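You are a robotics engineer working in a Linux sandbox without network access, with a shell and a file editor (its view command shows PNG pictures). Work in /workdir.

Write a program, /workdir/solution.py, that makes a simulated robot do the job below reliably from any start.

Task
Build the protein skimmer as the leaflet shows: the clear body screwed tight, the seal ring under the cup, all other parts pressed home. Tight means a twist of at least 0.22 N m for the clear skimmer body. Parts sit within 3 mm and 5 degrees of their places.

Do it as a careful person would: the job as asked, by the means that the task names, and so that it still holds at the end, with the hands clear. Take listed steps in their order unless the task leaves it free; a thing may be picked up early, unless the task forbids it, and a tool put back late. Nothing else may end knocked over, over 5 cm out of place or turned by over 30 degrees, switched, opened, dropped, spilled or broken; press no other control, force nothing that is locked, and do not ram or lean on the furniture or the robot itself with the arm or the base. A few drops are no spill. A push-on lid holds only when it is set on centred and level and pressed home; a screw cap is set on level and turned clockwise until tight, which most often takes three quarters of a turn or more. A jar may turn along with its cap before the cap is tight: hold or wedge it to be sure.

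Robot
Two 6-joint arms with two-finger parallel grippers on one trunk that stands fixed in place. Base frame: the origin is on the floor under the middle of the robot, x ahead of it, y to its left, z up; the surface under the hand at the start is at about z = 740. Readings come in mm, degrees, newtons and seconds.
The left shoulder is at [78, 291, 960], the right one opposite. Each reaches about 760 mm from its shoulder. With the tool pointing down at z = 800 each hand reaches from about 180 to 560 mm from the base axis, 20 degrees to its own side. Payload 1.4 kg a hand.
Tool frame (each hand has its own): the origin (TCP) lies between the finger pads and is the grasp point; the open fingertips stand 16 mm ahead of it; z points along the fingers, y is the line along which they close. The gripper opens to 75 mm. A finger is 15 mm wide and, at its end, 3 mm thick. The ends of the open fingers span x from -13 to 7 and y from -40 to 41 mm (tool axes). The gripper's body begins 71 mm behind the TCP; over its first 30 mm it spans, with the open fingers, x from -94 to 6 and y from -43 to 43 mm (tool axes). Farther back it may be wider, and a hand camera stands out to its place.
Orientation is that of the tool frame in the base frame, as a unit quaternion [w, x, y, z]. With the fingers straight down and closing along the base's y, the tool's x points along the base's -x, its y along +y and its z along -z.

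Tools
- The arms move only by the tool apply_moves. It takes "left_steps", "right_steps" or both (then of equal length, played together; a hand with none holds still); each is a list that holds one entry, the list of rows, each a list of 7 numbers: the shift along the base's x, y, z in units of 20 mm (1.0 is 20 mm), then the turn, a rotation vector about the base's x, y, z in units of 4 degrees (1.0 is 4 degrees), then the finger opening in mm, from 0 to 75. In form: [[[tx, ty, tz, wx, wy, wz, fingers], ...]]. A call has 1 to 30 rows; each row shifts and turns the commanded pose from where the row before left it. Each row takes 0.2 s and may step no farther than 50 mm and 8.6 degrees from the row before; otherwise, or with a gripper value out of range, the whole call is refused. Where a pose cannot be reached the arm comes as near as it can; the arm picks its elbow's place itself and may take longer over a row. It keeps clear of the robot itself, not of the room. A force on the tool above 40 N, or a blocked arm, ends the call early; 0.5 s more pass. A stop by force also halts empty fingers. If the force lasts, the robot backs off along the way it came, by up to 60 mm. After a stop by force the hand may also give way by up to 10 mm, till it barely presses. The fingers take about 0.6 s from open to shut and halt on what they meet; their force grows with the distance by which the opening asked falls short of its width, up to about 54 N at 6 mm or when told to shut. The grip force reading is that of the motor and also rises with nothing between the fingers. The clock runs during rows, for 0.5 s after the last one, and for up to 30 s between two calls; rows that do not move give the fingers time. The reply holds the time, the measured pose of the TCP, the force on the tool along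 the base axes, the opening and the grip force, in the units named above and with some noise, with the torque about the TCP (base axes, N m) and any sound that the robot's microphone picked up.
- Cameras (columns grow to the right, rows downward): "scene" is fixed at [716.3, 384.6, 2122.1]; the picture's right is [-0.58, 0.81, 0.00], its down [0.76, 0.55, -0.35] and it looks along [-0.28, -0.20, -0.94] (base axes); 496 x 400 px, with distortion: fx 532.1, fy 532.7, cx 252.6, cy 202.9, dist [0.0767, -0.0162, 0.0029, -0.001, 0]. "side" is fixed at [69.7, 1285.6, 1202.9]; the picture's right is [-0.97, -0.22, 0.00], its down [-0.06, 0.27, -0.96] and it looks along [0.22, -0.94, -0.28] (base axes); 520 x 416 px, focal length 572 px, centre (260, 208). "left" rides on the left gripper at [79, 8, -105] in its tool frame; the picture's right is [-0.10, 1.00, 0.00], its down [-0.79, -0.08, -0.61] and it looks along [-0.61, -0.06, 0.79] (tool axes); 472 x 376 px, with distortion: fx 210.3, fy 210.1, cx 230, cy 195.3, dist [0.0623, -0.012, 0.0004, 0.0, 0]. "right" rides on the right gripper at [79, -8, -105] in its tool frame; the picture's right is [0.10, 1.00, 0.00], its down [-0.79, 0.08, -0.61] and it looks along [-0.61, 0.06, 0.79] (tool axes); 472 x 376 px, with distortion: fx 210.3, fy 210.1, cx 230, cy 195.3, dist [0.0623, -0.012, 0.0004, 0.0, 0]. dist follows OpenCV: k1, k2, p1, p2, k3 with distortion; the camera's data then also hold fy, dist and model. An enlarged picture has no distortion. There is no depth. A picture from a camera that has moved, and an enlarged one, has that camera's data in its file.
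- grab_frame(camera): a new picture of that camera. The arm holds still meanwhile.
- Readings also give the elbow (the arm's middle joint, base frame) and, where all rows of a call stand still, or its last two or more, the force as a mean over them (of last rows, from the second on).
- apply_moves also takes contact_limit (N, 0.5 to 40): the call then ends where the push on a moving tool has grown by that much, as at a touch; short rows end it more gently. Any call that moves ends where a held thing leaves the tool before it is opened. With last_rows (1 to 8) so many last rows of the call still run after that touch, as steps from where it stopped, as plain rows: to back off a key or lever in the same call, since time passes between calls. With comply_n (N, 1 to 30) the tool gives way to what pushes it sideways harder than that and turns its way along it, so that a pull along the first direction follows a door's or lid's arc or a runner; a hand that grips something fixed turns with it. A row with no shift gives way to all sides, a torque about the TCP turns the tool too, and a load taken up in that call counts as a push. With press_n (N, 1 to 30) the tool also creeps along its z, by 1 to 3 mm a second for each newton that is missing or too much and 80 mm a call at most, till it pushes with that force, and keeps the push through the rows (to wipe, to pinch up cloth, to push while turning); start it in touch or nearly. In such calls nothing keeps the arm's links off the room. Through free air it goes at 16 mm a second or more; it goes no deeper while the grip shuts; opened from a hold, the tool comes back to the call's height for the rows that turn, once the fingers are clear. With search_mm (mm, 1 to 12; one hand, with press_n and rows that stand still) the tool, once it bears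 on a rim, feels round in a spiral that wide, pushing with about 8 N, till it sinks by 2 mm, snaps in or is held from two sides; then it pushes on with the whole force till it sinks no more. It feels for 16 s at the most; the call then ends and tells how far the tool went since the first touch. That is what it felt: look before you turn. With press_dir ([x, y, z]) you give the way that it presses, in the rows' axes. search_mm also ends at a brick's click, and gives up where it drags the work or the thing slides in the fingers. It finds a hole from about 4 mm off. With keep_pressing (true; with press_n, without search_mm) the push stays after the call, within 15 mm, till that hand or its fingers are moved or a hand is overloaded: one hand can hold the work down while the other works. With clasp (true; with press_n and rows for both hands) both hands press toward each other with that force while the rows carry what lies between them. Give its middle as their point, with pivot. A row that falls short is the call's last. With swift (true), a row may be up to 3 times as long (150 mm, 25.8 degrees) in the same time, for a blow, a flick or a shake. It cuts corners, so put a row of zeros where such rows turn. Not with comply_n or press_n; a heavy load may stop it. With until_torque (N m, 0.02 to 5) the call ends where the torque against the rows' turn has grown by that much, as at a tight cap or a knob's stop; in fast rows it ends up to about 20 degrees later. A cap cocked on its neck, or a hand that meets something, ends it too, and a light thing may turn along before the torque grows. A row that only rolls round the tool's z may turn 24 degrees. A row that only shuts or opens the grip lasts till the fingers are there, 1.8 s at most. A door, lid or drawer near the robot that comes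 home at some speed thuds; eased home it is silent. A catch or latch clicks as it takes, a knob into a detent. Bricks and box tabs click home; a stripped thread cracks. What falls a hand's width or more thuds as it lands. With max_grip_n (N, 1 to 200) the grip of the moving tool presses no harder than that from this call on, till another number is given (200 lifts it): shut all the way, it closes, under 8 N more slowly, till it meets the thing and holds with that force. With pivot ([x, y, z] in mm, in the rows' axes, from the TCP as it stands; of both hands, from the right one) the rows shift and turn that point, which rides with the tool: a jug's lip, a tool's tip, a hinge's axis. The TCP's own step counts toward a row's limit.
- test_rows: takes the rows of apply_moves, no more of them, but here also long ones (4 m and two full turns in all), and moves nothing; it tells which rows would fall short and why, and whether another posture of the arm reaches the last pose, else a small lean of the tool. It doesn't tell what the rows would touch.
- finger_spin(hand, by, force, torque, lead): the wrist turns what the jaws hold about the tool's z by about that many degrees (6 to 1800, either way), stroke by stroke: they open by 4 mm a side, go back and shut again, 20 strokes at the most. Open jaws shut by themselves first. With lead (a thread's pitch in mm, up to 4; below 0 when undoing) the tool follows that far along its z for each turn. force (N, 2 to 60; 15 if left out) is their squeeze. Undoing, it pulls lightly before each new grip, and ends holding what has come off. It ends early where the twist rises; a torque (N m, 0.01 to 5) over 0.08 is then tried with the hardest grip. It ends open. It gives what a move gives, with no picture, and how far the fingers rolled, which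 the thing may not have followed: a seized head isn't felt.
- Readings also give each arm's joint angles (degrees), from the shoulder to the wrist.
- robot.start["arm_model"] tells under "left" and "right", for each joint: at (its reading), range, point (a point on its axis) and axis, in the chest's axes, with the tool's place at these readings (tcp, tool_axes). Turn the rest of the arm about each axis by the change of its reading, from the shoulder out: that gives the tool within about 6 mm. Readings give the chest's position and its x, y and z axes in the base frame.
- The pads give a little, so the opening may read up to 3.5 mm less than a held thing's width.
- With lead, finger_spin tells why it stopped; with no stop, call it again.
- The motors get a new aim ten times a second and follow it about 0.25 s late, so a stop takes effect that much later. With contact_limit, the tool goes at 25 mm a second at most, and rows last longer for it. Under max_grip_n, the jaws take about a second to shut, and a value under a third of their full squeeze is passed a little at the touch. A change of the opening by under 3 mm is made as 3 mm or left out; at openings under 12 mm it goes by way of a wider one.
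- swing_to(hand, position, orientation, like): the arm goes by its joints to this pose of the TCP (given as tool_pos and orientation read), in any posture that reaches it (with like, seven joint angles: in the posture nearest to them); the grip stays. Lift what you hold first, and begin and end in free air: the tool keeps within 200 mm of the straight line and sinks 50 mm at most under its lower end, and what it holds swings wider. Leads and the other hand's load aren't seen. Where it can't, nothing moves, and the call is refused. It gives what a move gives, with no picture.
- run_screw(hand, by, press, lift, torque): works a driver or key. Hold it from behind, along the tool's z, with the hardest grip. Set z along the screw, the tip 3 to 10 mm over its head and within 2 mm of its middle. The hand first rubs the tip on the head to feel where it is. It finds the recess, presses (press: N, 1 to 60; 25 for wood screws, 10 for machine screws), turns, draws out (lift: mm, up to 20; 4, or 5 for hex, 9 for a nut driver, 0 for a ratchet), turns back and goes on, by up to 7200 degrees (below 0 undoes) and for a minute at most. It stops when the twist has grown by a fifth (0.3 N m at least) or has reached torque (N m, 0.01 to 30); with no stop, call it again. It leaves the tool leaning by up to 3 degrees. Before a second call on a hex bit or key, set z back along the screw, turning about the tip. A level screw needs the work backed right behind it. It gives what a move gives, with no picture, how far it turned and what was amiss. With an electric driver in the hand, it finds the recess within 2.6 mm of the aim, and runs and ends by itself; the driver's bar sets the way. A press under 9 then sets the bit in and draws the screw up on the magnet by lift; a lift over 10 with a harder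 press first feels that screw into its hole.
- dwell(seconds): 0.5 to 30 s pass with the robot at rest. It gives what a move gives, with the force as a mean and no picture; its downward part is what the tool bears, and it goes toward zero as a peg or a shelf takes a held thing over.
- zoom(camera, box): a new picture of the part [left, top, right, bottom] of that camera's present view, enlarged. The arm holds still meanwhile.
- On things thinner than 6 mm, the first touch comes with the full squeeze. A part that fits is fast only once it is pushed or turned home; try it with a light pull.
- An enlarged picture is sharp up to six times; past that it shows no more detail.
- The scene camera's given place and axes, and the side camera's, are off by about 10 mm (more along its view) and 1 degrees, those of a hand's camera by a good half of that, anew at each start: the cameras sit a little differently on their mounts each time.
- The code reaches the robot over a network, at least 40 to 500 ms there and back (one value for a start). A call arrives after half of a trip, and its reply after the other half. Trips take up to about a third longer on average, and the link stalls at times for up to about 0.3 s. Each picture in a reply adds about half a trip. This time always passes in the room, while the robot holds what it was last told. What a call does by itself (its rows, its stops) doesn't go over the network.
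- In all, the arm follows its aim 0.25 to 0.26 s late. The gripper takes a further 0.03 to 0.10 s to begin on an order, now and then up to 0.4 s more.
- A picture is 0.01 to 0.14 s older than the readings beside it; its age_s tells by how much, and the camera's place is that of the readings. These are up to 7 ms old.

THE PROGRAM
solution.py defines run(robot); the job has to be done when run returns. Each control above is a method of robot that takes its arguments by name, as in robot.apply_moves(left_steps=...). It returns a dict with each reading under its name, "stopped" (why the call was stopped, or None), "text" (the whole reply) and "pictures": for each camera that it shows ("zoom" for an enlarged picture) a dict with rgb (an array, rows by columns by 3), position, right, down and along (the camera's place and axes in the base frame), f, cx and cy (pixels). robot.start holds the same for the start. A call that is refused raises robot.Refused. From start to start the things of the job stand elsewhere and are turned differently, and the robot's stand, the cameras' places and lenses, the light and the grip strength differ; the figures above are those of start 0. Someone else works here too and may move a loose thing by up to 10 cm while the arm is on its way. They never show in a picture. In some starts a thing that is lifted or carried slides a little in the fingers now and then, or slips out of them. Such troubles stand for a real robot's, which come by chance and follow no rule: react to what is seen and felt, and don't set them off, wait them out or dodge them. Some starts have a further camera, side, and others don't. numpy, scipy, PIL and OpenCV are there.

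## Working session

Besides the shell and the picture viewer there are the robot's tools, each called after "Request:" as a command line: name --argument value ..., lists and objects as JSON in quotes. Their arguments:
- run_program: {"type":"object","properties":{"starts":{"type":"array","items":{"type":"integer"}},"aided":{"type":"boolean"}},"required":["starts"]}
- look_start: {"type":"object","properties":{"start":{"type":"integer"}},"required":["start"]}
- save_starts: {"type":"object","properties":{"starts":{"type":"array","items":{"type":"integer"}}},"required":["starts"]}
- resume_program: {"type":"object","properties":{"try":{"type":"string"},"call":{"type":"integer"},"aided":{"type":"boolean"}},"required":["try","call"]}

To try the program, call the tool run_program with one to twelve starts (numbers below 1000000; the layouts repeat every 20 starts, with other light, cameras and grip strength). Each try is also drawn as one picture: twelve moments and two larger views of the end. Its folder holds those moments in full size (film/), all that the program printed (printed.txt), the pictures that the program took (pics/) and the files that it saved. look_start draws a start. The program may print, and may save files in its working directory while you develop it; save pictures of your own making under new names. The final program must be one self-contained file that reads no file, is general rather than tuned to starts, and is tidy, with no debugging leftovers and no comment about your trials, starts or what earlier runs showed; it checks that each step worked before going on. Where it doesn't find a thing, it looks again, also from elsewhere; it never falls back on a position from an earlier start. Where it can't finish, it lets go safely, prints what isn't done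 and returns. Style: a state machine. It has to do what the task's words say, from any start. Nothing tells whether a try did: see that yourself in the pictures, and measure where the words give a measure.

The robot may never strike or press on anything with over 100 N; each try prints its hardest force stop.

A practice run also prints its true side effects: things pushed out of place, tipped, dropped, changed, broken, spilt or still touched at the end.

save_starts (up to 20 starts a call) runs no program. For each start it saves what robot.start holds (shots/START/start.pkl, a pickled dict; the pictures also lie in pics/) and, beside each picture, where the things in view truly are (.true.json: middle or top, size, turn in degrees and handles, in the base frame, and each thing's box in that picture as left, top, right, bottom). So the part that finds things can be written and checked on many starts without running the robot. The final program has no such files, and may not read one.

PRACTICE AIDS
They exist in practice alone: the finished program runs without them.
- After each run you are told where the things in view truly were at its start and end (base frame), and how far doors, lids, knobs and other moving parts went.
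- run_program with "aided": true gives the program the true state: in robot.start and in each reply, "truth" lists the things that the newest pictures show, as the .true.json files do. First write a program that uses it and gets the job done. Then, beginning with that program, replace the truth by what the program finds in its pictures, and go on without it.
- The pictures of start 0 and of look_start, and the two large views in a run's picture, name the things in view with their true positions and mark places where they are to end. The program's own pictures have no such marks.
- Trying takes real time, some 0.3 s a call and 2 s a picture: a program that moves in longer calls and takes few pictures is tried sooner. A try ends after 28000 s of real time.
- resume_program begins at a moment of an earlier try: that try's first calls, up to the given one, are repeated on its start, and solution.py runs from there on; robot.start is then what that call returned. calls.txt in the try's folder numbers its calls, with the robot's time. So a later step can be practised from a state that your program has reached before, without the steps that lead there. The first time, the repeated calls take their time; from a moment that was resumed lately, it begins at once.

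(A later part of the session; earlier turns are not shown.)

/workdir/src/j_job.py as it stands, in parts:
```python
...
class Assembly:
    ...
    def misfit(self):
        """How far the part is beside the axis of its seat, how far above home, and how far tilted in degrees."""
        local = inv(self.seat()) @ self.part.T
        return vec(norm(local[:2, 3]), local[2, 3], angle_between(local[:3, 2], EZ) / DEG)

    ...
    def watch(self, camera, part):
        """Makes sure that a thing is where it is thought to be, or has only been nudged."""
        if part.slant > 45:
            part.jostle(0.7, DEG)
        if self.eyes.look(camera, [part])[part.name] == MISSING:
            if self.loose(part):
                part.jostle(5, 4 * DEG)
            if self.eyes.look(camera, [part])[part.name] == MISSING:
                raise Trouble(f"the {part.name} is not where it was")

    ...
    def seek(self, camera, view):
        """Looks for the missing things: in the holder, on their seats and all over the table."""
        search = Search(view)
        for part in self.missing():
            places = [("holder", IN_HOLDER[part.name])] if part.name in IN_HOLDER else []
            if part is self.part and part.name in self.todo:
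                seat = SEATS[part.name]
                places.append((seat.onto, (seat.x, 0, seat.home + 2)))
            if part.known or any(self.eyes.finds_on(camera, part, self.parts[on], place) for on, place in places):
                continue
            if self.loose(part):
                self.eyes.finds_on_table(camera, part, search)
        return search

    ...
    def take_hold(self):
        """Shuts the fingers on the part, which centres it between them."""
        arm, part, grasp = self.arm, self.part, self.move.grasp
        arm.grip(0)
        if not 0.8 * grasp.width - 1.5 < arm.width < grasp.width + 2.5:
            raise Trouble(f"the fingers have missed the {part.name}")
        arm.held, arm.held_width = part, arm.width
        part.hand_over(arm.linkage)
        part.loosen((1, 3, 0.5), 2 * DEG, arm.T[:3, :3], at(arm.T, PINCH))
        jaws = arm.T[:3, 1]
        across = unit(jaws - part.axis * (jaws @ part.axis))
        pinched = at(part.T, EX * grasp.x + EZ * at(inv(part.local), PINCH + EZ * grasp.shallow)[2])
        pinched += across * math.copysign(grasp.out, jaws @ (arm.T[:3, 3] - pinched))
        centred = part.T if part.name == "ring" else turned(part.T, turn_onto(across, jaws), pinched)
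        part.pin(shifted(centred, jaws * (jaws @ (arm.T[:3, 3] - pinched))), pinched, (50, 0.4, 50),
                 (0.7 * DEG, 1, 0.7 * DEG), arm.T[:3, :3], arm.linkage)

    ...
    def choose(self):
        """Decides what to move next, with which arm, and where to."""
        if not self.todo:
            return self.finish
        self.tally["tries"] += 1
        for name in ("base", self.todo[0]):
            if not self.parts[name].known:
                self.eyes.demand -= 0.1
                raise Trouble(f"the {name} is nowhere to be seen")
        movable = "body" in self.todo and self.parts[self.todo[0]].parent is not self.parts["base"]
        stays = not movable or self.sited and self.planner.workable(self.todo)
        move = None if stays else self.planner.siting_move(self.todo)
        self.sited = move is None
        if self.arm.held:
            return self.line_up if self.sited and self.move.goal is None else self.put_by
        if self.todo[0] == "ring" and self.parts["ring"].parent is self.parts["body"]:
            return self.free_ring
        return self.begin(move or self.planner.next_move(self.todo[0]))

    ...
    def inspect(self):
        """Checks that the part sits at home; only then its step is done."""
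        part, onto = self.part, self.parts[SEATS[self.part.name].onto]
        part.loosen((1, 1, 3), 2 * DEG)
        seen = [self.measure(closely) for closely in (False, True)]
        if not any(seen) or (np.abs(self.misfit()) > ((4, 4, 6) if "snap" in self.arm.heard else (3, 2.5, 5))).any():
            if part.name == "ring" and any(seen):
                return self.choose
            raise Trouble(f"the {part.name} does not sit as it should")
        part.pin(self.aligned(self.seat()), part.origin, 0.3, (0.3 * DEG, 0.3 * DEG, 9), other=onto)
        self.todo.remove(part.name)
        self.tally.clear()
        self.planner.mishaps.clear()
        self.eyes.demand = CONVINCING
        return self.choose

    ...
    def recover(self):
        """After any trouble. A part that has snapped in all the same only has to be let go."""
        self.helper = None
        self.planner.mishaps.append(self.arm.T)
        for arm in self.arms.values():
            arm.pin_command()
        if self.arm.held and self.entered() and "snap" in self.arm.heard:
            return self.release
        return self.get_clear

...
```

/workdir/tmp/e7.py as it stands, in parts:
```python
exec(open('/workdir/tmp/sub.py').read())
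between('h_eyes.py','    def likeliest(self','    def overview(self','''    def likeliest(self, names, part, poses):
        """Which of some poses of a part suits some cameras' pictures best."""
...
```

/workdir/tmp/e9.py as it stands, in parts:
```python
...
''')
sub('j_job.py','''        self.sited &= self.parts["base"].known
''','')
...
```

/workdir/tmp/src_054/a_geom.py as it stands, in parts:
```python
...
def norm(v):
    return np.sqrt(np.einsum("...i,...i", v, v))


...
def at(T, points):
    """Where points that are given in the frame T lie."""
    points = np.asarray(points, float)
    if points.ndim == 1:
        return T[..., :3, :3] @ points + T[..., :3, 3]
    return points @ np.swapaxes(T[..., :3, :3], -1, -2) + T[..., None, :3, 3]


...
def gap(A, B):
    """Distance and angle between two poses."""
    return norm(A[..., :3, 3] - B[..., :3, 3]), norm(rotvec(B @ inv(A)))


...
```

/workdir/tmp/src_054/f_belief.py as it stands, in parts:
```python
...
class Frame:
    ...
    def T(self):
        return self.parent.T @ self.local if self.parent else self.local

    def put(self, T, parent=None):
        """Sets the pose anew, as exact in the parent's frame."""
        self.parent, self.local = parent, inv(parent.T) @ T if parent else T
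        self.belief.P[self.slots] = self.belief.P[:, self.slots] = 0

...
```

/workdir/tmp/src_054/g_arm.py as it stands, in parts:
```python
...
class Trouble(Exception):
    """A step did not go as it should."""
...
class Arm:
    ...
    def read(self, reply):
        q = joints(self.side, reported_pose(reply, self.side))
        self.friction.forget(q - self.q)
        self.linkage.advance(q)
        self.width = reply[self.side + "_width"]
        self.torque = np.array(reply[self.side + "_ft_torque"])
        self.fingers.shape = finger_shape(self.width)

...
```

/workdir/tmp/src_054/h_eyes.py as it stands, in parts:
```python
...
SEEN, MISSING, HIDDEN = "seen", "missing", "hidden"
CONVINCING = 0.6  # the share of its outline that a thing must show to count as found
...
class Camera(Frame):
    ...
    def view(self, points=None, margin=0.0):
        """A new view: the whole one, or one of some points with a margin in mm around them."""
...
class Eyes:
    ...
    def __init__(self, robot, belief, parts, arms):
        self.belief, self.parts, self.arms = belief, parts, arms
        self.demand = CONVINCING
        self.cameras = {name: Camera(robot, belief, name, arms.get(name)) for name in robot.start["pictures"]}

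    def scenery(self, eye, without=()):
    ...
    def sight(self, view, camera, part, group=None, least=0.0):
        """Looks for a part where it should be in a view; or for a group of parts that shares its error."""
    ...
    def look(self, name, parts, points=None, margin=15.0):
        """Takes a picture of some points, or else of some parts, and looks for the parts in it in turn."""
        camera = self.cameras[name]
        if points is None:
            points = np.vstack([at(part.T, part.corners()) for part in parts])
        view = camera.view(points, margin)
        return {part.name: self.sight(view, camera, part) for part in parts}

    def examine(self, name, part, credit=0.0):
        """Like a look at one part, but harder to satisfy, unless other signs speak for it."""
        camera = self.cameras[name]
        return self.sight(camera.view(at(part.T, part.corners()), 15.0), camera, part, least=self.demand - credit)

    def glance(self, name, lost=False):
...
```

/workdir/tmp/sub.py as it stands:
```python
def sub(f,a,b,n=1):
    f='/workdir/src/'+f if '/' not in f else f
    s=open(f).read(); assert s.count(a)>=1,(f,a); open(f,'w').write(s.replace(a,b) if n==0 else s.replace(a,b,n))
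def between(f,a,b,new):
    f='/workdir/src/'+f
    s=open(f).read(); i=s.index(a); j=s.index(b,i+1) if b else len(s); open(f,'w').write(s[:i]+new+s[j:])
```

```bash
cd /workdir && cat src/e_search.py && sed -n 100,213p src/f_belief.py
```

```text
# ------------------------------------------------------------------ searching a picture for things

KEY_COLOUR = {"base": BLACK, "holder": WOOD, "leaflet": WHITE, "plate": RED, "body": WHITE, "ring": BLACK,
              "cup": RED, "lid": RED, "pipe": GREY, "knob": RED, "tube": BLUE, "muffler": WHITE}
DISC_TOPS = {"plate": 4.0, "lid": 9.3}  # two red discs that only the plate's holes tell apart


def stitched(whole, tiles):
    """One large picture from a camera's whole picture and enlarged parts of it."""
    view = View(whole)
    scale = float(np.median([tile["f"] for tile in tiles])) / view.f
    centre = (view.centre + 0.5) * scale - 0.5
    coarse = cv2.resize(view.rgb, None, fx=scale, fy=scale, interpolation=cv2.INTER_CUBIC).astype(np.float32)
    fine = coarse.copy()
    for tile in tiles:
        s = view.f * scale / tile["f"]
        M = np.c_[s * np.eye(2), centre - s * vec(tile["cx"], tile["cy"])]
        patch = cv2.warpAffine(tile["rgb"].astype(np.float32), M, coarse.shape[1::-1], borderValue=(-1e6,) * 3)
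        inside = patch[..., 0] >= 0
        fine[inside] = patch[inside] * coarse[inside].mean(0) / patch[inside].mean(0)
    return {**whole, "rgb": fine.clip(0, 255).astype(np.uint8), "f": view.f * scale, "dist": None,
            "cx": centre[0], "cy": centre[1]}


def ramp(x, low, high):
    return np.clip((x - low) / (high - low), 0, 1)


def likeness(image):
    """For each colour, how much each pixel looks like it (0 to 1)."""
    r, light, b = np.moveaxis(np.log(image + 0.02), -1, 0)
    u, v = r - light, b - light
    warm, red = (u - v) / 2, ramp(np.minimum(u, u + v), 0.07, 0.17)
    blue = ramp(v, 0.1, 0.18) * ramp(-light, 0.1, 0.25)
    maps = np.zeros((FINGER + 1,) + light.shape, np.float32)
    maps[BLUE_TOP] = ramp(-np.abs(warm), -0.12, -0.07) * ramp(light, -0.6, -0.4) * ramp(-light, -0.45, -0.3)
    maps[WHITE] = ramp(warm, 0.07, 0.13) * ramp(-warm, -0.5, -0.33) * ramp(light, -0.25, 0.1)
    maps[WOOD] = ramp(warm, 0.22, 0.3) * ramp(light, -0.5, -0.1)
    maps[BLACK] = ramp(-light, 0.25, 0.45) * ramp(warm, 0.04, 0.1)
    maps[GREY] = ramp(-light, 0.3, 0.5) * ramp(-warm, -0.25, -0.15) * (1 - blue)
    maps *= 1 - red
    maps[RED], maps[BLUE] = red, blue
    return maps


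class Search:
    """Finds things on the table in a view by their colours, and makes sure by their edges."""

    def __init__(self, view):
        self.view = view
        image = cv2.GaussianBlur(view.image, (0, 0), 0.7)
        bare = likeness(image)[BLUE_TOP][..., None] + 1e-3
        wide = (int(view.f / 14) | 1,) * 2
        usual = cv2.blur(cv2.blur((image - 1) * bare, wide), wide)
        usual = 1 + usual / (cv2.blur(cv2.blur(bare, wide), wide)[..., None] + 0.02)
        self.maps = likeness(image / usual)
        bare = cv2.morphologyEx((self.maps[BLUE_TOP] > 0.6).astype(np.uint8), cv2.MORPH_OPEN, np.ones((7, 7)))
        contours = cv2.findContours(bare, cv2.RETR_EXTERNAL, cv2.CHAIN_APPROX_SIMPLE)[0]
        self.top = cv2.convexHull(max(contours, key=cv2.contourArea))[:, 0] if contours else np.zeros((3, 2), np.int32)

    def near_edge(self):
        """The x at which the table begins."""
        grid = np.stack(np.meshgrid(np.arange(100.0, 500, 4), np.arange(-400.0, 400, 10), [TABLE]), -1)[:, :, 0]
        bare = cv2.remap(self.maps[BLUE_TOP], self.view.project(grid).astype(np.float32), None, cv2.INTER_LINEAR)
        return grid[0, np.cumsum(bare.mean(0) - 0.5).argmin(), 0] + 4

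    def patch(self, thing, world, n=28):
        """Pixels on and around a thing, and the colour that each should have."""
        view = self.view
        corners = view.project(at(thing.T, thing.corners()))
        low, high = corners.min(0), corners.max(0)
        pitch = max(1.0, math.sqrt(np.prod(high - low)) / n)
        grid = np.stack(np.meshgrid(*(np.arange(a - 3 * pitch, b + 3 * pitch, pitch) for a, b in zip(low, high))), -1)
        rays = view.rays(grid.reshape(-1, 2))
        far, colour, _ = cast([thing], view.origin, rays, (CLEAR, MILKY))
        own = (colour > BLUE_TOP).reshape(grid.shape[:2]).astype(np.uint8)
        keep = cv2.dilate(own, np.ones((5, 5))).ravel() > 0
        if world:
            distance, other, _ = cast(world, view.origin, rays)
            keep &= (other <= BLUE_TOP) | (distance > far)
        return grid.reshape(-1, 2)[keep], np.maximum(colour[keep], BLUE_TOP)

    def match(self, pixels, colour, shifts):
        """How well the colours of a patch suit the picture when it is moved by each of these shifts."""
        if not len(pixels):
            return np.zeros(len(shifts))
        where = np.rint(pixels + shifts[:, None]).astype(int)
        shown = self.view.shows(where, 0)
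        where[~shown] = 0
        values = np.where(shown, self.maps[colour, where[..., 1], where[..., 0]], 0.5)
        kinds = [colour == c for c in np.unique(colour)]
        weights = np.sqrt([kind.sum() for kind in kinds])
        return np.exp(np.average([np.log(values[:, kind].mean(1) + 0.05) for kind in kinds], 0, weights))

    def seeds(self, name, world):
        """Pixels of a thing's key colour that nothing known accounts for, in groups that lie close together."""
        view = self.view
        stride = max(2, round(view.f / 1200 * (12 if name == "leaflet" else 2.5)))
        area = cv2.dilate(cv2.fillConvexPoly(np.zeros(self.maps.shape[1:], np.uint8), self.top, 1), np.ones((15, 15)))
        pixels = np.argwhere((self.maps[KEY_COLOUR[name]] * area)[::stride, ::stride] > 0.5)[:, ::-1] * stride
        for beside in 3 * heading(np.arange(4) * 90 * DEG)[:, :2]:
            if len(pixels):
                pixels = pixels[cast(world, view.origin, view.rays(pixels + beside))[1] <= BLUE_TOP]
        cells = np.unique(pixels // (0.09 * view.f), axis=0, return_inverse=True)[1].ravel()
        return [pixels[cells == k] for k in np.unique(cells) if (cells == k).sum() > 2]

    def guesses(self, name, slant, groups, count):
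        """The few poses that suit the colours best, for one way to rest."""
        view, found = self.view, []
        yaws = np.arange(-130, -49, 8) if name == "leaflet" else np.arange(0, 360, 6 if name == "body" else 15)
        if name in ROUND and slant % 180 == 0:
            yaws = [0]
        for seeds in groups:
            spot = view.on_level(seeds.mean(0), TABLE + 20)[:2]
            for yaw in yaws:
                thing = Thing(SHAPES[name], resting(name, slant, yaw * DEG, spot))
                pixels, colour = self.patch(thing, [], 32 if name == "body" else 18)
                keyed = pixels[colour == KEY_COLOUR[name]]
                if len(keyed):
                    key = keyed[np.exp(-norm(keyed[:, None] - keyed) / 4).sum(1).argmax()]
                    scores = self.match(pixels, colour, seeds - key)
                    T = self.slid(name, thing.T, seeds[scores.argmax()] - key)
                    if name == "cup" and not slant:  # its red collar shows all over its milky wall
                        T = self.amid(name, T, np.vstack(groups))
                    found.append((scores.max(), T))
        distinct = []
        for score, T in sorted(found, key=lambda guess: -guess[0]):
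            if score > 0.25 and all(gap(T, other)[0] > 12 or gap(T, other)[1] > 14 * DEG for other in distinct):
                distinct.append(T)
                if len(distinct) == count:
                    break
        return distinct

    def slid(self, name, T, shift):
        """A pose slid along the table so far that the thing's picture moves by so many pixels."""
        start = at(T, middle(name))
        return shifted(T, self.view.on_level(self.view.project(start) + shift, start[2]) - start)

    def amid(self, name, T, pixels):
        """A pose slid to the middle of those pixels that are near it."""
        near = 50 * self.view.f / norm(T[:3, 3] - self.view.origin)
        for _ in range(3):
            away = pixels - self.view.project(at(T, middle(name)))
            T = self.slid(name, T, away[norm(away) <= max(near, norm(away).min())].mean(0))
        return T

    def rate(self, name, T, world):
        """Settles a guess on the picture's edges; gives its score (0 to 1) and the pose."""
        thing = Thing(SHAPES[name], T)
        if name == "cup":
            reach = 24 * self.view.f / norm(thing.origin - self.view.origin)
            thing.T = self.slid(name, T, best_shifts(self.view, [thing], world, reach)[0])
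        turn = 0 if name in ROUND and abs(T[2, 2]) > 0.99 else 10 * DEG
        fit = Fit(self.view, thing, world, spreads((10, 10, 1.5), (0.5 * DEG, 0.5 * DEG, turn)),
                  at(thing.T, middle(name)), reaches=(20, 10, 4) if name == "leaflet" else (8, 4, 3))
        thing.T = fit.T
        pixels, colour = self.patch(thing, world)
        in_sight = len(pixels) / max(1, len(self.patch(thing, [])[0]))
        score = fit.support * in_sight * float(self.match(pixels, colour, np.zeros((1, 2)))[0])
        if name in DISC_TOPS and (self.holes(thing.T, DISC_TOPS[name]) > 0.03) != (name == "plate"):
            score *= 0.5
        if name == "holder":  # only what it carries tells its ends apart
            return score, max(thing.T, thing.T @ spin(2, math.pi), key=lambda T: self.cargo(T, world))
        return score, thing.T

    def cargo(self, T, world):
        """How clearly the ring and the tube show in a holder at T."""
        world = world + [Thing(SHAPES["holder"], T)]
        return sum(Fit(self.view, Thing(SHAPES[name], T @ pose(place)), world, spreads(1.5, 2 * DEG),
                       at(T, vec(*place))).support for name, place in IN_HOLDER.items())

    def holes(self, T, top):
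        """How clearly a disc shows the bubble plate's ring of sixteen holes."""
        angles = np.arange(96) * math.pi / 48
        red = self.view.sample(self.view.project(at(T, heading(angles) * 22.5 + EZ * top))[None], 0.7)[0, :, 0]
        return abs(np.fft.rfft(red)[16]) / red.sum()

    def find(self, name, world, odds):
        """Scores and poses of a thing, best first, given the odds of each way to rest."""
        groups, found = self.seeds(name, world), []
        for slant, weight in odds.items():
            for T in self.guesses(name, slant, groups, 6 if weight == 1 else 3):
                score, T = self.rate(name, T, world)
                if score > 0.22:
                    found.append((score * weight, T))
        return sorted(found, key=lambda rated: -rated[0])

    def forget(self):
        self.put(self.T)
        self.found = False

    @property
    def middle(self):
        return at(self.T, middle(self.name))

    @property
    def slant(self):
        return angle_between(self.axis, EZ) / DEG

    def odds(self):
        """How likely each way to rest is."""
        expected, other = (RESTS[self.name][0], 0.8) if self.rest is None else (self.rest, 0.5)
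        return {slant: 1.0 if slant == expected else other for slant in RESTS[self.name]}

    def nearest_rest(self):
        return min(RESTS[self.name], key=lambda slant: abs(slant - self.slant))

    def rest_pose(self):
        """The pose in which it would come to rest on the table from where it is."""
        model = resting(self.name, self.nearest_rest(), azimuth(self.axis), self.middle[:2])
        T = turned(self.T, turn_onto(self.axis, model[:3, 2]), self.middle)
        return shifted(T, at(model, middle(self.name)) - self.middle)

    def stand(self, T, shift, turn):
        """It has been found resting on the table at about T."""
        self.put(T)
        self.put(self.rest_pose())
        self.found = True
        self.jostle(shift, turn)

    def jostle(self, shift, turn):
        """Allows for an unseen move along the table."""
        spins = self.name not in ROUND or abs(self.axis[2]) < 0.99
        self.loosen((shift, shift, 0.1), (0.1 * DEG, 0.1 * DEG, turn if spins else 0.1 * DEG), pivot=self.middle)


class Linkage:
    """Where an arm truly is at given joint readings. Its errors: the joints' zeros, the place and tilt of
    its root, the sag of four joints under the hand's weight, and a rest that wanders as the arm moves."""
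    ZEROS, SHIFT, TILT, SAG, WANDER = slice(0, 6), slice(6, 9), slice(9, 12), slice(12, 16), slice(16, 22)
    WANDER_SPREAD = np.r_[[2.0] * 3, [0.4 * DEG] * 3]
    HAND_MIDDLE = vec(-40, 0, -100)

    def __init__(self, belief, side, q):
        self.belief, self.side = belief, side
        self.slots = belief.enlist(self, 22)
        self.errors = np.zeros(22)
        self.errors[self.SAG] = vec(2, 2, 9, 12) * DEG
        usual = joints(side, tool_pose(SHOULDER[side] + vec(340, 0, -80), 0.0, 0.0))
        self.usual_levers = 0.0
        self.usual_levers = self.levers(usual)
        B = np.diag(np.r_[vec(1.5, 2.5, 2.5, 5, 4, 4) * DEG, [7] * 3, [DEG] * 3, vec(4, 4, 5, 6) * DEG,
                          self.WANDER_SPREAD])
        B[self.SHIFT, self.ZEROS] = -jacobian(side, usual)[:3] @ B[self.ZEROS, self.ZEROS]
        belief.P[self.slots, self.slots] = B @ B.T
        self.q, self.T = q, self.chain(q)[0]

    def levers(self, q):
        T, points, axes = chain(self.side, q)
        arms = at(T, self.HAND_MIDDLE)[..., None, :] - points[..., 1:5, :]
        return cross(axes[..., 1:5, :], arms)[..., 2] / -1000 - self.usual_levers

    def joint_errors(self, q):
        errors = self.errors[self.ZEROS] + 0 * q
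        errors[..., 1:5] += self.errors[self.SAG] * self.levers(q)
        return errors

    def root(self):
        return twisted(np.eye(4), np.r_[self.errors[self.SHIFT], self.errors[self.TILT]], SHOULDER[self.side])

    def chain(self, q):
        """The tool's true pose, a point on each joint's axis, and these axes."""
        T, points, axes = chain(self.side, q + self.joint_errors(q))
        root, wander = self.root(), self.errors[self.WANDER]
        T = root @ T
        T = pose(T[..., :3, 3] + wander[:3], rot(wander[3:]) @ T[..., :3, :3])
        return T, at(root, points), axes @ root[:3, :3].T

    def solve(self, T):
        """The joint readings at which the tool truly is at T."""
        wander = self.errors[self.WANDER]
        true = joints(self.side, inv(self.root()) @ pose(T[..., :3, 3] - wander[:3], rot(-wander[3:]) @ T[..., :3, :3]))
        q = true - self.errors[self.ZEROS]
        for _ in range(2):
            q = true - self.joint_errors(q)
        return q

    def advance(self, q):
        """Takes in new joint readings."""
        before, self.q, self.T = self.T, q, self.chain(q)[0]
        distance, angle = gap(before, self.T)
        kept = math.exp(-distance / 400 - angle / (70 * DEG))
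        wander = np.arange(len(self.belief.P))[self.slots][self.WANDER]
        self.belief.P[wander] *= kept
        self.belief.P[:, wander] *= kept
        self.belief.P[wander, wander] += (1 - kept ** 2) * self.WANDER_SPREAD ** 2
        self.errors[self.WANDER] *= kept
        self.T = self.chain(q)[0]

    def correct(self, step):
        self.errors += step
        self.T = self.chain(self.q)[0]

    def slope(self, pivot):
        T, points, axes = self.chain(self.q)
        by_joint = np.vstack([cross(axes, pivot - points).T, axes.T])
        J = np.zeros((6, len(self.belief.P)))
        J[:, self.slots] = np.hstack([by_joint, moved_pivot(SHOULDER[self.side], pivot),
                                      by_joint[:, 1:5] * self.levers(self.q), moved_pivot(T[:3, 3], pivot)])
        return J
```

```bash
cd /workdir && ls runs/054_start125/pics | grep png | grep -v zoom | tr '\n' ' '; cat tmp/pics.py; python3 tmp/pics.py 054_start125 618 619 621 622 623 627
```

```text
000_left.png 000_right.png 000_scene.png 000_side.png 014_scene.png 032_left.png 035_left.png 037_left.png 040_left.png 046_right.png 048_right.png 051_right.png 053_right.png 056_side.png 062_side.png 067_left.png 068_left.png 073_left.png 110_scene.png 114_left.png 130_left.png 141_left.png 160_right.png 194_left.png 209_left.png 220_left.png 237_right.png 361_left.png 389_left.png 414_right.png 426_right.png 461_scene.png 479_left.png 495_left.png 512_left.png 535_scene.png 538_left.png 553_left.png 576_scene.png 579_left.png 595_left.png 618_scene.png 621_left.png import sys,glob,cv2,numpy as np,os
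run=sys.argv[1]; ims=[]
for c in sys.argv[2:]:
    f=[x for x in glob.glob(f'/workdir/runs/{run}/pics/{int(c):03d}_*.png')]
    im=cv2.resize(cv2.imread(f[0]),(400,320)) if f else np.zeros((320,400,3),np.uint8)
    cv2.putText(im,c,(4,16),0,.6,(0,255,255),2); ims.append(im)
n=int(os.environ.get('COLS',4))
while len(ims)%n: ims.append(ims[0]*0)
cv2.imwrite('/workdir/tmp/a.png',np.vstack([np.hstack(ims[i:i+n]) for i in range(0,len(ims),n)]))
```

View /workdir/tmp/a.png

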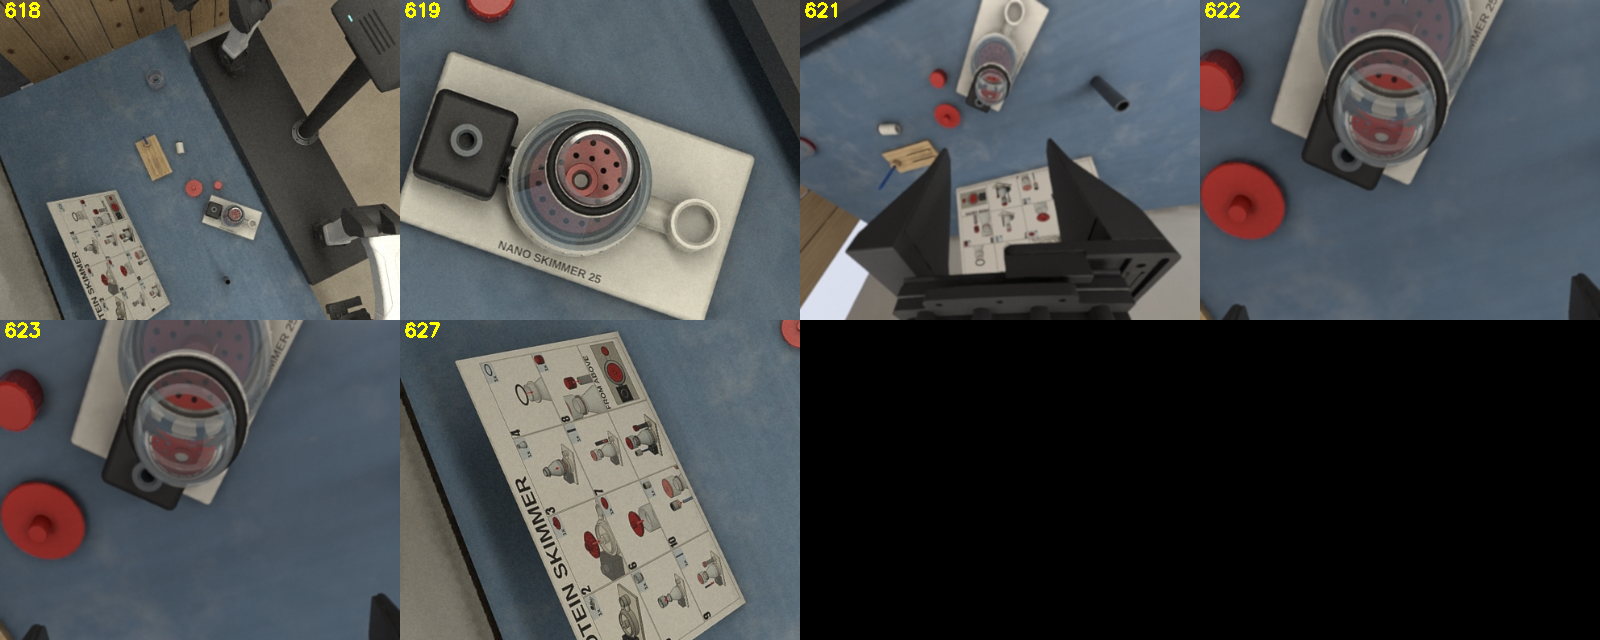

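```bash
cd /workdir && sed -n 58,100p src/f_belief.py && cat src/g_arm.py | sed -n 1,205p && cat tmp/sub.py
```

```text
    def slope(self, pivot):
        """The twist of this frame about a pivot for each of the filter's corrections."""
        J = self.parent.slope(pivot) if self.parent else np.zeros((6, len(self.belief.P)))
        J[:, self.slots] += self.own_slope(pivot)
        return J

    def loosen(self, shift, turn, axes=np.eye(3), pivot=None):
        """Allows for an unseen move."""
        B = np.linalg.solve(self.own_slope(self.T[:3, 3] if pivot is None else pivot), spreads(shift, turn, axes))
        self.belief.P[self.slots, self.slots] += B @ B.T

    def hand_over(self, parent):
        """From now on it rides on another parent, or on none."""
        T = self.T
        J = self.slope(T[:3, 3]) - (parent.slope(T[:3, 3]) if parent else 0)
        self.belief.restate(self.slots, np.linalg.solve(self.own_slope(T[:3, 3]), J))
        self.parent, self.local = parent, inv(parent.T) @ T if parent else T

    def doubt(self, other, pivot):
        """The slope and the covariance of this frame's twist against another frame."""
        H = self.slope(pivot) - (other.slope(pivot) if other else 0)
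        return H, H @ self.belief.P @ H.T

    def pin(self, T, pivot, shift, turn, axes=np.eye(3), other=None):
        """Takes in that this frame is at T, within these spreads along and about some axes."""
        A = np.kron(np.eye(2), axes.T)
        self.belief.measure(A @ self.doubt(other, pivot)[0], A @ twist_between(self.T, T, pivot),
                            np.diag(spreads(shift, turn)))


class Part(Frame, Thing):
    """A thing of the job, or one that stands in the way."""

    def __init__(self, belief, name):
        Frame.__init__(self, belief, np.eye(4))
        self.name, self.shape = name, SHAPES.get(name)
        self.found = False
        self.rest = RESTS.get(name, (0,))[0]  # the slant at which it last stood or lay; None after a fall

    @property
    def known(self):
        return self.found and (not isinstance(self.parent, Part) or self.parent.known)

# ------------------------------------------------------------------ moving an arm


class Trouble(Exception):
    """A step did not go as it should."""


def reported_pose(reply, side):
    return pose(reply[side + "_tool_pos"], Rotation.from_quat(np.roll(reply[side + "_orientation"], -1)).as_matrix())


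class Friction:
    """Learns how far each joint stays behind its command: a bias, and a band on either side of it."""
    SCATTER = vec(0.07, 0.12, 0.15, 0.13, 0.1, 0.12) * DEG

    def __init__(self):
        self.values = np.c_[np.zeros(6), vec(0.2, 0.45, 0.65, 0.5, 0.3, 0.3) * DEG]
        self.P = np.tile(np.diag([0.6, 0.2]) ** 2, (6, 1, 1)) * DEG ** 2

    def lag(self, sense):
        return self.values[:, 0] + sense * self.values[:, 1]

    def forget(self, change):
        """Bias and band change with the posture."""
        self.P += np.diag([0.3, 0.1]) ** 2 * DEG ** 2 * min(1.0, np.abs(change).max())

    def learn(self, sense, shortfall):
        H = np.c_[np.ones(6), sense]
        self.P[:, 0, 0] += (0.4 * self.SCATTER) ** 2
        PH = np.einsum("jab,jb->ja", self.P, H)
        K = PH / ((PH * H).sum(1) + self.SCATTER ** 2)[:, None]
        self.values += K * shortfall[:, None]
        self.values[:, 1] = np.maximum(self.values[:, 1], 0.1 * DEG)
        self.P -= K[:, :, None] * PH[:, None]


class Arm:
    """One arm. It is steered joint by joint, so that friction and softness can be allowed for."""
    STIFFNESS = vec(80, 80, 80, 16, 10, 10) * 1000  # N mm for a radian
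    LINK_BALLS = 11  # the last of its spheres, which fill the links

    def __init__(self, robot, belief, side):
        self.robot, self.side = robot, side
        self.sign = 1 if side == "left" else -1
        self.command = reported_pose(robot.start, side)
        self.command_known = False
        self.linkage = Linkage(belief, side, joints(side, self.command))
        self.fingers = Part(belief, "fingers")
        self.fingers.put(self.T, self.linkage)
        self.friction, self.sense = Friction(), np.zeros(6)
        self.opening, self.held, self.held_width = 75.0, None, 0.0
        self.heard = ""
        self.read(robot.start)

    @property
    def T(self):
        return self.linkage.T

    @property
    def q(self):
        return self.linkage.q

    @property
    def weight(self):
        return WEIGHTS.get(self.held.name, 0.0) if self.held else 0.0

    @property
    def overhang(self):
        """How far the fingertips, with a little to spare, stand out below the held part."""
        return max(0.0, 1 - at(inv(self.held.local), FINGER_END)[:, 2].min())

    def read(self, reply):
        q = joints(self.side, reported_pose(reply, self.side))
        self.friction.forget(q - self.q)
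        self.linkage.advance(q)
        self.width = reply[self.side + "_width"]
        self.torque = np.array(reply[self.side + "_ft_torque"])
        self.fingers.shape = finger_shape(self.width)

    def balls(self, q, opening=None, laden=True):
        """Spheres that fill the arm, and what it holds, at some joint readings: centres and radii."""
        T, points, axes = self.linkage.chain(q)
        hand = hand_balls(round(self.width if opening is None else opening))
        if self.held and laden:
            load = skin(self.held.name)
            hand = np.vstack([hand, np.c_[at(self.held.local, load[:, :3]), load[:, 3]]])
        shoulder, elbow, knuckle, wrist = (points[..., k, :] for k in (1, 2, 3, 4))
        motor = wrist + 0.2 * (knuckle - wrist)
        links = [(shoulder + s * (elbow - shoulder), 50) for s in (0.4, 0.7, 1.0)]
        links += [(elbow + s * (knuckle - elbow), 58 - 18 * s) for s in (0.2, 0.4, 0.6, 0.8, 1.0)]
        links += [(wrist, 38), (motor + 50 * axes[..., 4, :], 35), (motor + 78 * axes[..., 4, :], 35)]
        centres = np.concatenate([at(T, hand[:, :3]), np.stack([centre for centre, _ in links], -2)], -2)
        return centres, np.r_[hand[:, 3], [radius for _, radius in links]]

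    def bulk(self, q=None):
        """The arm as a thing in the way."""
        return Thing([Balls(*self.balls(self.q if q is None else q))], np.eye(4))

    def send(self, commands, stride=45.0, **options):
        """Plays commanded joint angles as rows, each at most `stride` long."""
        poses, last = [], joints(self.side, self.command)
        for q in np.clip(commands, JOINT_LOW + 0.4 * DEG, JOINT_HIGH - 0.4 * DEG):
            for n in itertools.count(1):
                steps = forward(self.side, np.linspace(last, q, n + 1))
                distance, angle = gap(steps[:-1], steps[1:])
                if distance.max() < stride and angle.max() < min(8.0, 2 + stride / 5) * DEG:
                    break
            poses += list(steps[1:])
            last = q
        for first in range(0, len(poses), 30):
            rows = []
            for T in poses[first:first + 30]:
                twist = twist_between(self.command, T, self.command[:3, 3])
                rows.append([*(twist[:3] / 20).tolist(), *(twist[3:] / (4 * DEG)).tolist(), self.opening])
                self.command = T
            self.follow_up(self.robot.apply_moves(**{self.side + "_steps": [rows]}, **options), options)

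    def follow_up(self, reply, options):
        """Takes in the reply to a move, and raises Trouble where it ended in a way that was not asked for."""
        self.read(reply)
        self.heard += reply.get("heard", "")
        short = "out of reach" in reply["text"]
        if reply["stopped"] or short or "press_n" in options:
            self.command, self.command_known = forward(self.side, self.lead(self.q, 0)), False
        if self.held and self.width < self.held_width - 0.4 * min(self.held_width, 12):
            self.lose()
        stopped = reply["stopped"] or ""
        harmless = "search_mm" in options or "left the tool" in stopped and not self.held
        if short or stopped and not harmless:
            raise Trouble(f"the {self.side} arm was stopped: {stopped or 'out of reach'}")

    def lose(self):
        part, self.held = self.held, None
        part.forget()
        part.rest = None
        raise Trouble(f"the {part.name} has slipped out of the fingers")

    def pin_command(self):
        """Makes the commanded pose known again, by commanding it outright; if that is refused, it can wait."""
        if not self.command_known:
            quaternion = np.roll(Rotation.from_matrix(self.command[:3, :3]).as_quat(), 1)
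            with contextlib.suppress(self.robot.Refused):
                self.follow_up(self.robot.swing_to(
                    hand=self.side, position=self.command[:3, 3].tolist(), orientation=quaternion.tolist()), {})
                self.command_known = True

    def travel(self, route):
        """Goes through free air by way of some joint readings, with a short halt at each."""
        self.send([self.lead(q, 0) for q in route for _ in range(2)][:-1], 32.0 if self.held else 45.0)
        self.sense = np.zeros(6)
        self.pin_command()

    def grip(self, opening):
        self.opening = float(opening)
        self.send([joints(self.side, self.command)] * 2)
        self.pin_command()

    def yield_to(self, q, force, point):
        """How far the commands must lie beyond the joints for the tool to press on a point with a force."""
        _, points, axes = self.linkage.chain(q)
        return cross(axes, point - points) @ force / self.STIFFNESS

    def lead(self, q, sense):
        """The command that brings the joints to q, against their friction and the weight of what is held."""
        command = q + self.friction.lag(sense)
        if self.weight:
            centre = at(self.linkage.chain(q)[0] @ self.held.local, middle(self.held.name))
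            command += self.yield_to(q, self.weight * EZ, centre)
        return command

    def trace(self, poses, force=np.zeros(3), point=np.zeros(3)):
        """Takes the tool through true poses, one a row, pressing on a point with a force."""
        commands, last = [], self.q
        for q, force in zip(self.linkage.solve(np.array(poses)), np.broadcast_to(force, (len(poses), 3))):
            moves = np.abs(q - last) > 0.12 * DEG
            self.sense, last = np.where(moves, np.sign(q - last), self.sense), np.where(moves, q, last)
            commands.append(self.lead(q, self.sense) + self.yield_to(q, force, point))
        self.send(commands)

    def glide(self, goal, step):
        """Takes the tool straight to a true pose."""
        distance, angle = gap(self.T, goal)
        n = max(1, math.ceil(distance / step), math.ceil(angle / (step / 3 * DEG)))
        self.trace([blend(self.T, goal, k / n) for k in range(1, n + 1)])

    def miss(self, goal, point, onward):
        """How far the tool is off a pose at a point: across a direction, with its turn added, and along it."""
        twist = twist_between(self.T, goal, point)
        return vec(norm(cross(twist[:3], onward)) + 0.4 * norm(twist[3:]) / DEG, abs(twist[:3] @ onward))

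    def settle(self, goal, point, onward, tolerance, tries=3):
        """Eases the tool into a pose, with each joint at the edge of its friction, ready to go onward."""
        q = self.linkage.solve(goal)
        run_up = q - self.linkage.solve(shifted(goal, -4 * onward))
        self.sense = np.where(run_up < 0, -1.0, 1.0)
        run_up = self.sense * np.maximum(np.abs(run_up), 0.3 * DEG)
        unspoilt = copy.deepcopy(self.friction)
        for _ in range(tries):
            back, ahead = self.lead(q - run_up, -self.sense), self.lead(q, self.sense)
            self.send([back + s * (ahead - back) for s in (0, 0, 0.3, 0.55, 0.72, 0.85, 0.94, 1)])
            self.friction.learn(self.sense, q - self.q)
            if (self.miss(goal, point, onward) < tolerance).all():
                return
        if tries > 2 and self.miss(goal, point, onward).max() > 4.5:  # it is held up by more than friction
            self.friction = unspoilt
def sub(f,a,b,n=1):
    f='/workdir/src/'+f if '/' not in f else f
    s=open(f).read(); assert s.count(a)>=1,(f,a); open(f,'w').write(s.replace(a,b) if n==0 else s.replace(a,b,n))
def between(f,a,b,new):
    f='/workdir/src/'+f
    s=open(f).read(); i=s.index(a); j=s.index(b,i+1) if b else len(s); open(f,'w').write(s[:i]+new+s[j:])
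```

```bash
cd /workdir && cat src/z_dev.py dev.sh
```

```text
# ---- development wrapper (not in the final program)
import pickle, time, io, os, traceback
np.set_printoptions(precision=2, suppress=True, linewidth=200, legacy="1.25")
RESUME = None
STOP_AT = SEED = None
#OPTIONS
LOG = {"calls": [], "sights": [], "states": []}
COUNT = [0]
TRUTH = {}
NAMES={'skimmer base':'base','black seal ring':'ring','red bubble plate':'plate','clear skimmer body':'body','collection cup':'cup','red cup lid':'lid','grey drain pipe':'pipe','red level knob':'knob','blue air tube':'tube','white air muffler':'muffler','skimmer parts holder':'holder'}
_print = print
def print(*a, **k):
    def f(x):
        if isinstance(x, (float, np.floating)): return "%.2f" % x
        if isinstance(x, tuple): return "(" + ", ".join(str(f(y)) for y in x) + ")"
        return x
    with open("trace.txt", "a") as out: _print("[%d]" % COUNT[0], *map(f, a), file=out)
    if a and isinstance(a[0], str) and (":" in a[0] or a[0].startswith("The")): _print("[%d]" % COUNT[0], *map(f, a))

class Recorder:
    def __init__(self, robot):
        self._robot, self.start, self.Refused = robot, robot.start, robot.Refused
    def __getattr__(self, name):
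        if name.startswith("_"): raise AttributeError(name)
        def call(**kw):
            reply = getattr(self._robot, name)(**kw)
            COUNT[0] += 1
            slim = {k: v for k, v in reply.items() if k != "pictures"}
            slim["pictures"] = {c: {k: v for k, v in p.items() if k != "rgb"} for c, p in reply.get("pictures", {}).items()}
            LOG["calls"].append((COUNT[0], name, kw, slim))
            for t in reply.get("truth") or []:
                if t["name"] in NAMES: TRUTH[NAMES[t["name"]]] = t
            if name not in ("zoom", "grab_frame"):
                side = kw.get("hand") or ("left" if "left_steps" in kw else "right")
                rows = kw.get(side + "_steps", [[]])[0]
                extra = {k: v for k, v in reply.items() if "sound" in k or "heard" in k}
                print("   ~", name[:5], side[0], len(rows), "t%.0f" % reply["time_s"], np.array(reply[side + "_tool_pos"]), "F", np.array(reply[side + "_ft_force"]),
                      "M", np.array(reply[side + "_ft_torque"]), "w", reply[side + "_width"], reply[side + "_grasp_force"], (reply["stopped"] or "")[:70], extra or "", [l for l in reply["text"].split("\n") if "out of reach" in l or "felt" in l] or "")
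            return reply
        return call

class _P(pickle.Pickler):
    def persistent_id(self, o):
        if isinstance(o, type) and globals().get(o.__name__) is o and o.__module__ == Assembly.__module__: return ("class", o.__name__)
        if isinstance(o, Recorder): return ("robot", 0)
        if isinstance(o, np.ndarray) and o.ndim == 3 and o.size > 100000: return ("none", 0)
        if isinstance(o, list):
            for n, s in SHAPES.items():
                if o is s: return ("shape", n)
def _load(data, robot):
    class U(pickle.Unpickler):
        def persistent_load(self, i):
            return {"class": lambda: globals()[i[1]], "robot": lambda: robot, "none": lambda: None, "shape": lambda: SHAPES[i[1]]}[i[0]]()
    return U(io.BytesIO(data)).load()

_fits = []
_Fit_init = Fit.__init__
def _fit(self, *a, **k):
    _Fit_init(self, *a, **k); _fits.append(self); self.count = _count[0]
_count = [0]
_support = Outline.support
def _counted(self):
    _count[0] = len(self); return _support(self)
Outline.support = _counted
Fit.__init__ = _fit
_sight = Eyes.sight
def _logged_sight(self, view, camera, part, *a, **k):
    del _fits[:]
    C, T0 = camera.T.copy(), part.T.copy()
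    world = [(p.name, p.T.copy(), 0) for p in self.parts.values() if p.known and p is not part] + [("fingers", m.fingers.T.copy(), m.width) for m in self.arms.values() if m.fingers is not part]
    result = _sight(self, view, camera, part, *a, **k)
    best = max(_fits, key=lambda f: f.support - f.surprise / 200) if _fits else None
    group = bool(a and a[0] or k.get("group"))
    if best is not None:
        LOG["sights"].append(dict(call=COUNT[0], world=world, cam=camera.name, part=part.name, group=group, result=result, C=C, T0=T0, T=best.T, width=self.arms[camera.name].width if camera.name in self.arms else 0,
                                  support=best.support, surprise=best.surprise, count=best.count))
        _seen.append("%s%s%s %.2f/%.0f/%d/%.1f" % ("*" if group else "", part.name, "" if result == SEEN else "!" + result, best.support, best.surprise, best.count, norm(best.twist[:3])))
    else: _seen.append(part.name + "-")
    return result
_seen = []
Eyes.sight = _logged_sight
def _wrap_look(name):
    inner = getattr(Eyes, name)
    def outer(self, cam, *a, **k):
        del _seen[:]
        r = inner(self, cam, *a, **k)
        print("   o", name, cam, "; ".join(_seen))
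        return r
    setattr(Eyes, name, outer)
for _n in ("look", "glance", "examine"): _wrap_look(_n)

JOB = [None]
_follow = Arm.follow_up
def _follow_up(self, reply, options):
    try: return _follow(self, reply, options)
    finally:
        job = JOB[0]
        if job and job.part and job.part.name in SEATS and self is job.arm and job.misfit()[0] < 8 and job.misfit()[1] < 30: print("        misfit", job.misfit())
Arm.follow_up = _follow_up
class _Stop(BaseException): pass
def _wrap_state(name):
    inner = getattr(Assembly, name)
    @functools.wraps(inner)
    def outer(self, *a):
        JOB[0] = self
        buf = io.BytesIO(); _P(buf).dump(self)
        part = self.part.name if self.part else ""
        LOG["states"].append((COUNT[0], name, part, buf.getvalue()))
        if TRUTH and part in TRUTH and name not in ("reach", "close_in"):
            t, b = TRUTH[part], TRUTH.get("base", {})
            print("   truth", t["centre"], t["tilt"], t["yaw"], t["foot_top_z"], "base", b.get("centre"), b.get("yaw"), b.get("tilt"))
        print("==", name, part, self.arm.side if self.arm else "", "wall %.0f cpu %.0f" % (time.time() - T0[0], time.process_time()), self.misfit() if part in SEATS else "")
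        if STOP_AT and STOP_AT(self, name, part): raise _Stop
        try: return inner(self, *a)
        except Exception as e:
            if not isinstance(e, Trouble): _print(traceback.format_exc())
            raise
    setattr(Assembly, name, outer)
for _n in "survey calibrate choose reach close_in grasp set_down line_up press screw set_on regrip tamp unhook free_ring find_ring inspect release recover get_clear finish give_up put_by explore feel".split():
    if hasattr(Assembly, _n): _wrap_state(_n)
T0 = [time.time()]

def run(robot):
    robot = Recorder(robot)
    try:
        if RESUME:
            def off(r):
                log = pickle.load(open("/workdir/runs/%s/log.pkl" % r[0], "rb"))
                last = [c[3] for c in log["calls"] if c[0] <= r[1] and "time_s" in c[3]][-1]
                return abs(last["time_s"] - robot.start.get("time_s", 0))
            chosen = min(RESUME, key=off) if isinstance(RESUME, list) else RESUME
            log = pickle.load(open("/workdir/runs/%s/log.pkl" % chosen[0], "rb"))
            call, state, _, data = [s for s in log["states"] if s[0] == chosen[1] and (len(chosen) < 3 or s[1] == chosen[2])][0]
            COUNT[0] = call
            job = _load(data, robot)
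            if SEED: state = SEED(job, robot)
            def once():
                del job.survey
                return getattr(job, state)
            job.survey = once
            job.run()
        else:
            Assembly(robot).run()
    except _Stop:
        pass
    except Exception:
        _print(traceback.format_exc())
    finally:
        pickle.dump(LOG, open("log.pkl", "wb"))
        _print("wall %.0f cpu %.0f calls %d" % (time.time() - T0[0], time.process_time(), COUNT[0]))
#!/bin/bash
# usage: dev.sh 'python option lines' -> solution.py with the development wrapper
cd /workdir; python3 - "$1" <<'P'
import sys
open('tmp/z.py','w').write(open('src/z_dev.py').read().replace('#OPTIONS',sys.argv[1]))
P
./build.sh src/[a-y]_*.py tmp/z.py
```

```bash
cd /workdir && python3 - <<'E'
exec(open('tmp/sub.py').read())
sub('f_belief.py','''None after a fall

''','''None after a fall
        self.letdowns = []  # poses at which it was expected in vain

''')
sub('f_belief.py','''    def forget(self):
        self.put(self.T)''','''    @property
    def disproved(self):
        """Whether it has more than once failed to be where it is now thought to be."""
        return sum(norm(T[:3, 3] - self.origin) < 15 and T[:3, 2] @ self.axis > 0.9 for T in self.letdowns) > 1

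    def forget(self):
        self.put(self.T)''')
sub('h_eyes.py','''        camera = self.cameras[name]
        return self.sight(camera.view(at(part.T''','''        if part.disproved:
            return MISSING
        camera = self.cameras[name]
        return self.sight(camera.view(at(part.T''')
sub('j_job.py','''                raise Trouble(f"the {part.name} is not where it was")''','''                part.letdowns.append(part.T)
                raise Trouble(f"the {part.name} is not where it was")''')
sub('j_job.py','''            raise Trouble(f"the fingers have missed the {part.name}")''','''            part.letdowns.append(part.T)
            raise Trouble(f"the fingers have missed the {part.name}")''')
sub('j_job.py','''in the holder, on their seats and all over the table."""''','''in the holder, on a seat over which one was lost, and on the table."""''')
sub('j_job.py','''            if part is self.part and part.name in self.todo:
                seat''','''            if self.tally["over its seat", part.name]:
                seat''')
sub('j_job.py','''                self.eyes.demand -= 0.1
''','''                self.eyes.demand -= 0.1
                self.parts[name].letdowns.clear()
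''')
sub('j_job.py','''        self.planner.mishaps.append(self.arm.T)
''','''        self.planner.mishaps.append(self.arm.T)
        if self.part.name in self.todo and self.misfit()[0] < 30:
            self.tally["over its seat", self.part.name] += 1
''')
E
sed -n 1,57p src/f_belief.py; grep -n "tally" src/j_job.py
```

```text
# ------------------------------------------------------------------ what is believed about poses


class Belief:
    """A Kalman filter over small corrections to everything that is not known exactly."""

    def __init__(self):
        self.P = np.zeros((0, 0))
        self.members = []

    def enlist(self, member, count):
        self.P = np.pad(self.P, (0, count))
        self.members.append(member)
        return slice(len(self.P) - count, len(self.P))

    def learn(self, H, S, mean, covariance):
        """Takes in that H times the corrections, expected to vary by S, has this mean and covariance."""
        K = np.linalg.solve(S, H @ self.P).T
        self.P -= K @ (S - covariance) @ K.T
        self.P = (self.P + self.P.T) / 2
        for member in self.members:
            member.correct(K[member.slots] @ mean)

    def measure(self, H, values, noise):
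        self.learn(H, H @ self.P @ H.T + np.diag(np.square(noise)), values, 0.0)

    def restate(self, slots, rows):
        """Replaces some corrections by linear combinations of all."""
        A = np.eye(len(self.P))
        A[slots] = rows
        self.P = A @ self.P @ A.T


class Frame:
    """A pose that is known only roughly. It rides on its parent, if it has one."""

    def __init__(self, belief, T, parent=None):
        self.belief = belief
        self.slots = belief.enlist(self, 6)
        self.put(T, parent)

    @property
    def T(self):
        return self.parent.T @ self.local if self.parent else self.local

    def put(self, T, parent=None):
        """Sets the pose anew, as exact in the parent's frame."""
        self.parent, self.local = parent, inv(parent.T) @ T if parent else T
        self.belief.P[self.slots] = self.belief.P[:, self.slots] = 0

    def correct(self, step):
        self.local = self.local @ pose(step[:3], rot(step[3:]))

    def own_slope(self, pivot):
        T = self.T
        return moved_pivot(T[:3, 3], pivot) @ np.kron(np.eye(2), T[:3, :3])

35:        self.tally = collections.Counter()  # of tries, troubles, pushes and strokes in the present step
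46:                self.tally.update(("tries", "troubles"))
48:            if self.tally["tries"] > MOST_TRIES:
147:            if result == MISSING and not self.parts[name].parent and not self.tally["troubles"]:
161:            if self.tally["over its seat", part.name]:
282:        self.tally["tries"] += 1
301:        limit = (JAMMED, JAMMED, 10, 90)[self.tally["hangs"] % 4]  # if one way fails, the other gets its turn
302:        self.tally["hangs"] += 1
429:        self.tally["pushes"] += 1
430:        if "snap" not in arm.heard and self.tally["pushes"] < 2:
437:        self.tally["tries"] += 1
490:        self.tally["strokes"] += 1
491:        if self.tally["strokes"] % MOST_STROKES == 0:
500:            self.tally["firm"] += twist > FIRM
501:            if twist > TIGHT or self.tally["firm"] > 3:
561:        self.tally.clear()
573:            self.tally["over its seat", self.part.name] += 1
```

```bash
cd /workdir && python3 - <<'E'
exec(open('tmp/sub.py').read())
sub('f_belief.py','''        self.letdowns = []  # poses at which it was expected in vain
''','')
between('f_belief.py','''    @property
    def disproved''','''    def forget(self):''','')
sub('h_eyes.py','''        self.demand = CONVINCING
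''','''        self.demand = CONVINCING
        self.letdowns = collections.defaultdict(list)  # for each part, the poses at which it was expected in vain
''')
sub('h_eyes.py','''unless other signs speak for it."""
        if part.disproved:
            return MISSING
''','''unless other signs speak for it. A pose that has
        proved false twice is not believed again."""
        if sum(gap(T, part.T)[0] < 15 and T[:3, 2] @ part.axis > 0.9 for T in self.letdowns[part.name]) > 1:
            return MISSING
''')
sub('j_job.py','part.letdowns.append(part.T)','self.eyes.letdowns[part.name].append(part.T)',0)
sub('j_job.py','self.parts[name].letdowns.clear()','self.eyes.letdowns.clear()')
sub('j_job.py','''        self.eyes.demand = CONVINCING
''','''        self.eyes.letdowns.clear()
        self.eyes.demand = CONVINCING
''')
E
diff -r src tmp/src_054; ./dev.sh ''
```

```text
diff -r src/h_eyes.py tmp/src_054/h_eyes.py
54d53
<         self.letdowns = collections.defaultdict(list)  # for each part, the poses at which it was expected in vain
102,105c101
<         """Like a look at one part, but harder to satisfy, unless other signs speak for it. A pose that has
<         proved false twice is not believed again."""
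<         if sum(gap(T, part.T)[0] < 15 and T[:3, 2] @ part.axis > 0.9 for T in self.letdowns[part.name]) > 1:
<             return MISSING
---
>         """Like a look at one part, but harder to satisfy, unless other signs speak for it."""
diff -r src/j_job.py tmp/src_054/j_job.py
141d140
<                 self.eyes.letdowns[part.name].append(part.T)
157c156
<         """Looks for the missing things: in the holder, on a seat over which one was lost, and on the table."""
---
>         """Looks for the missing things: in the holder, on their seats and all over the table."""
161c160
<             if self.tally["over its seat", part.name]:
---
>             if part is self.part and part.name in self.todo:
205d203
<             self.eyes.letdowns[part.name].append(part.T)
286d283
<                 self.eyes.letdowns.clear()
563d559
<         self.eyes.letdowns.clear()
573,574d568
<         if self.part.name in self.todo and self.misfit()[0] < 30:
<             self.tally["over its seat", self.part.name] += 1
```

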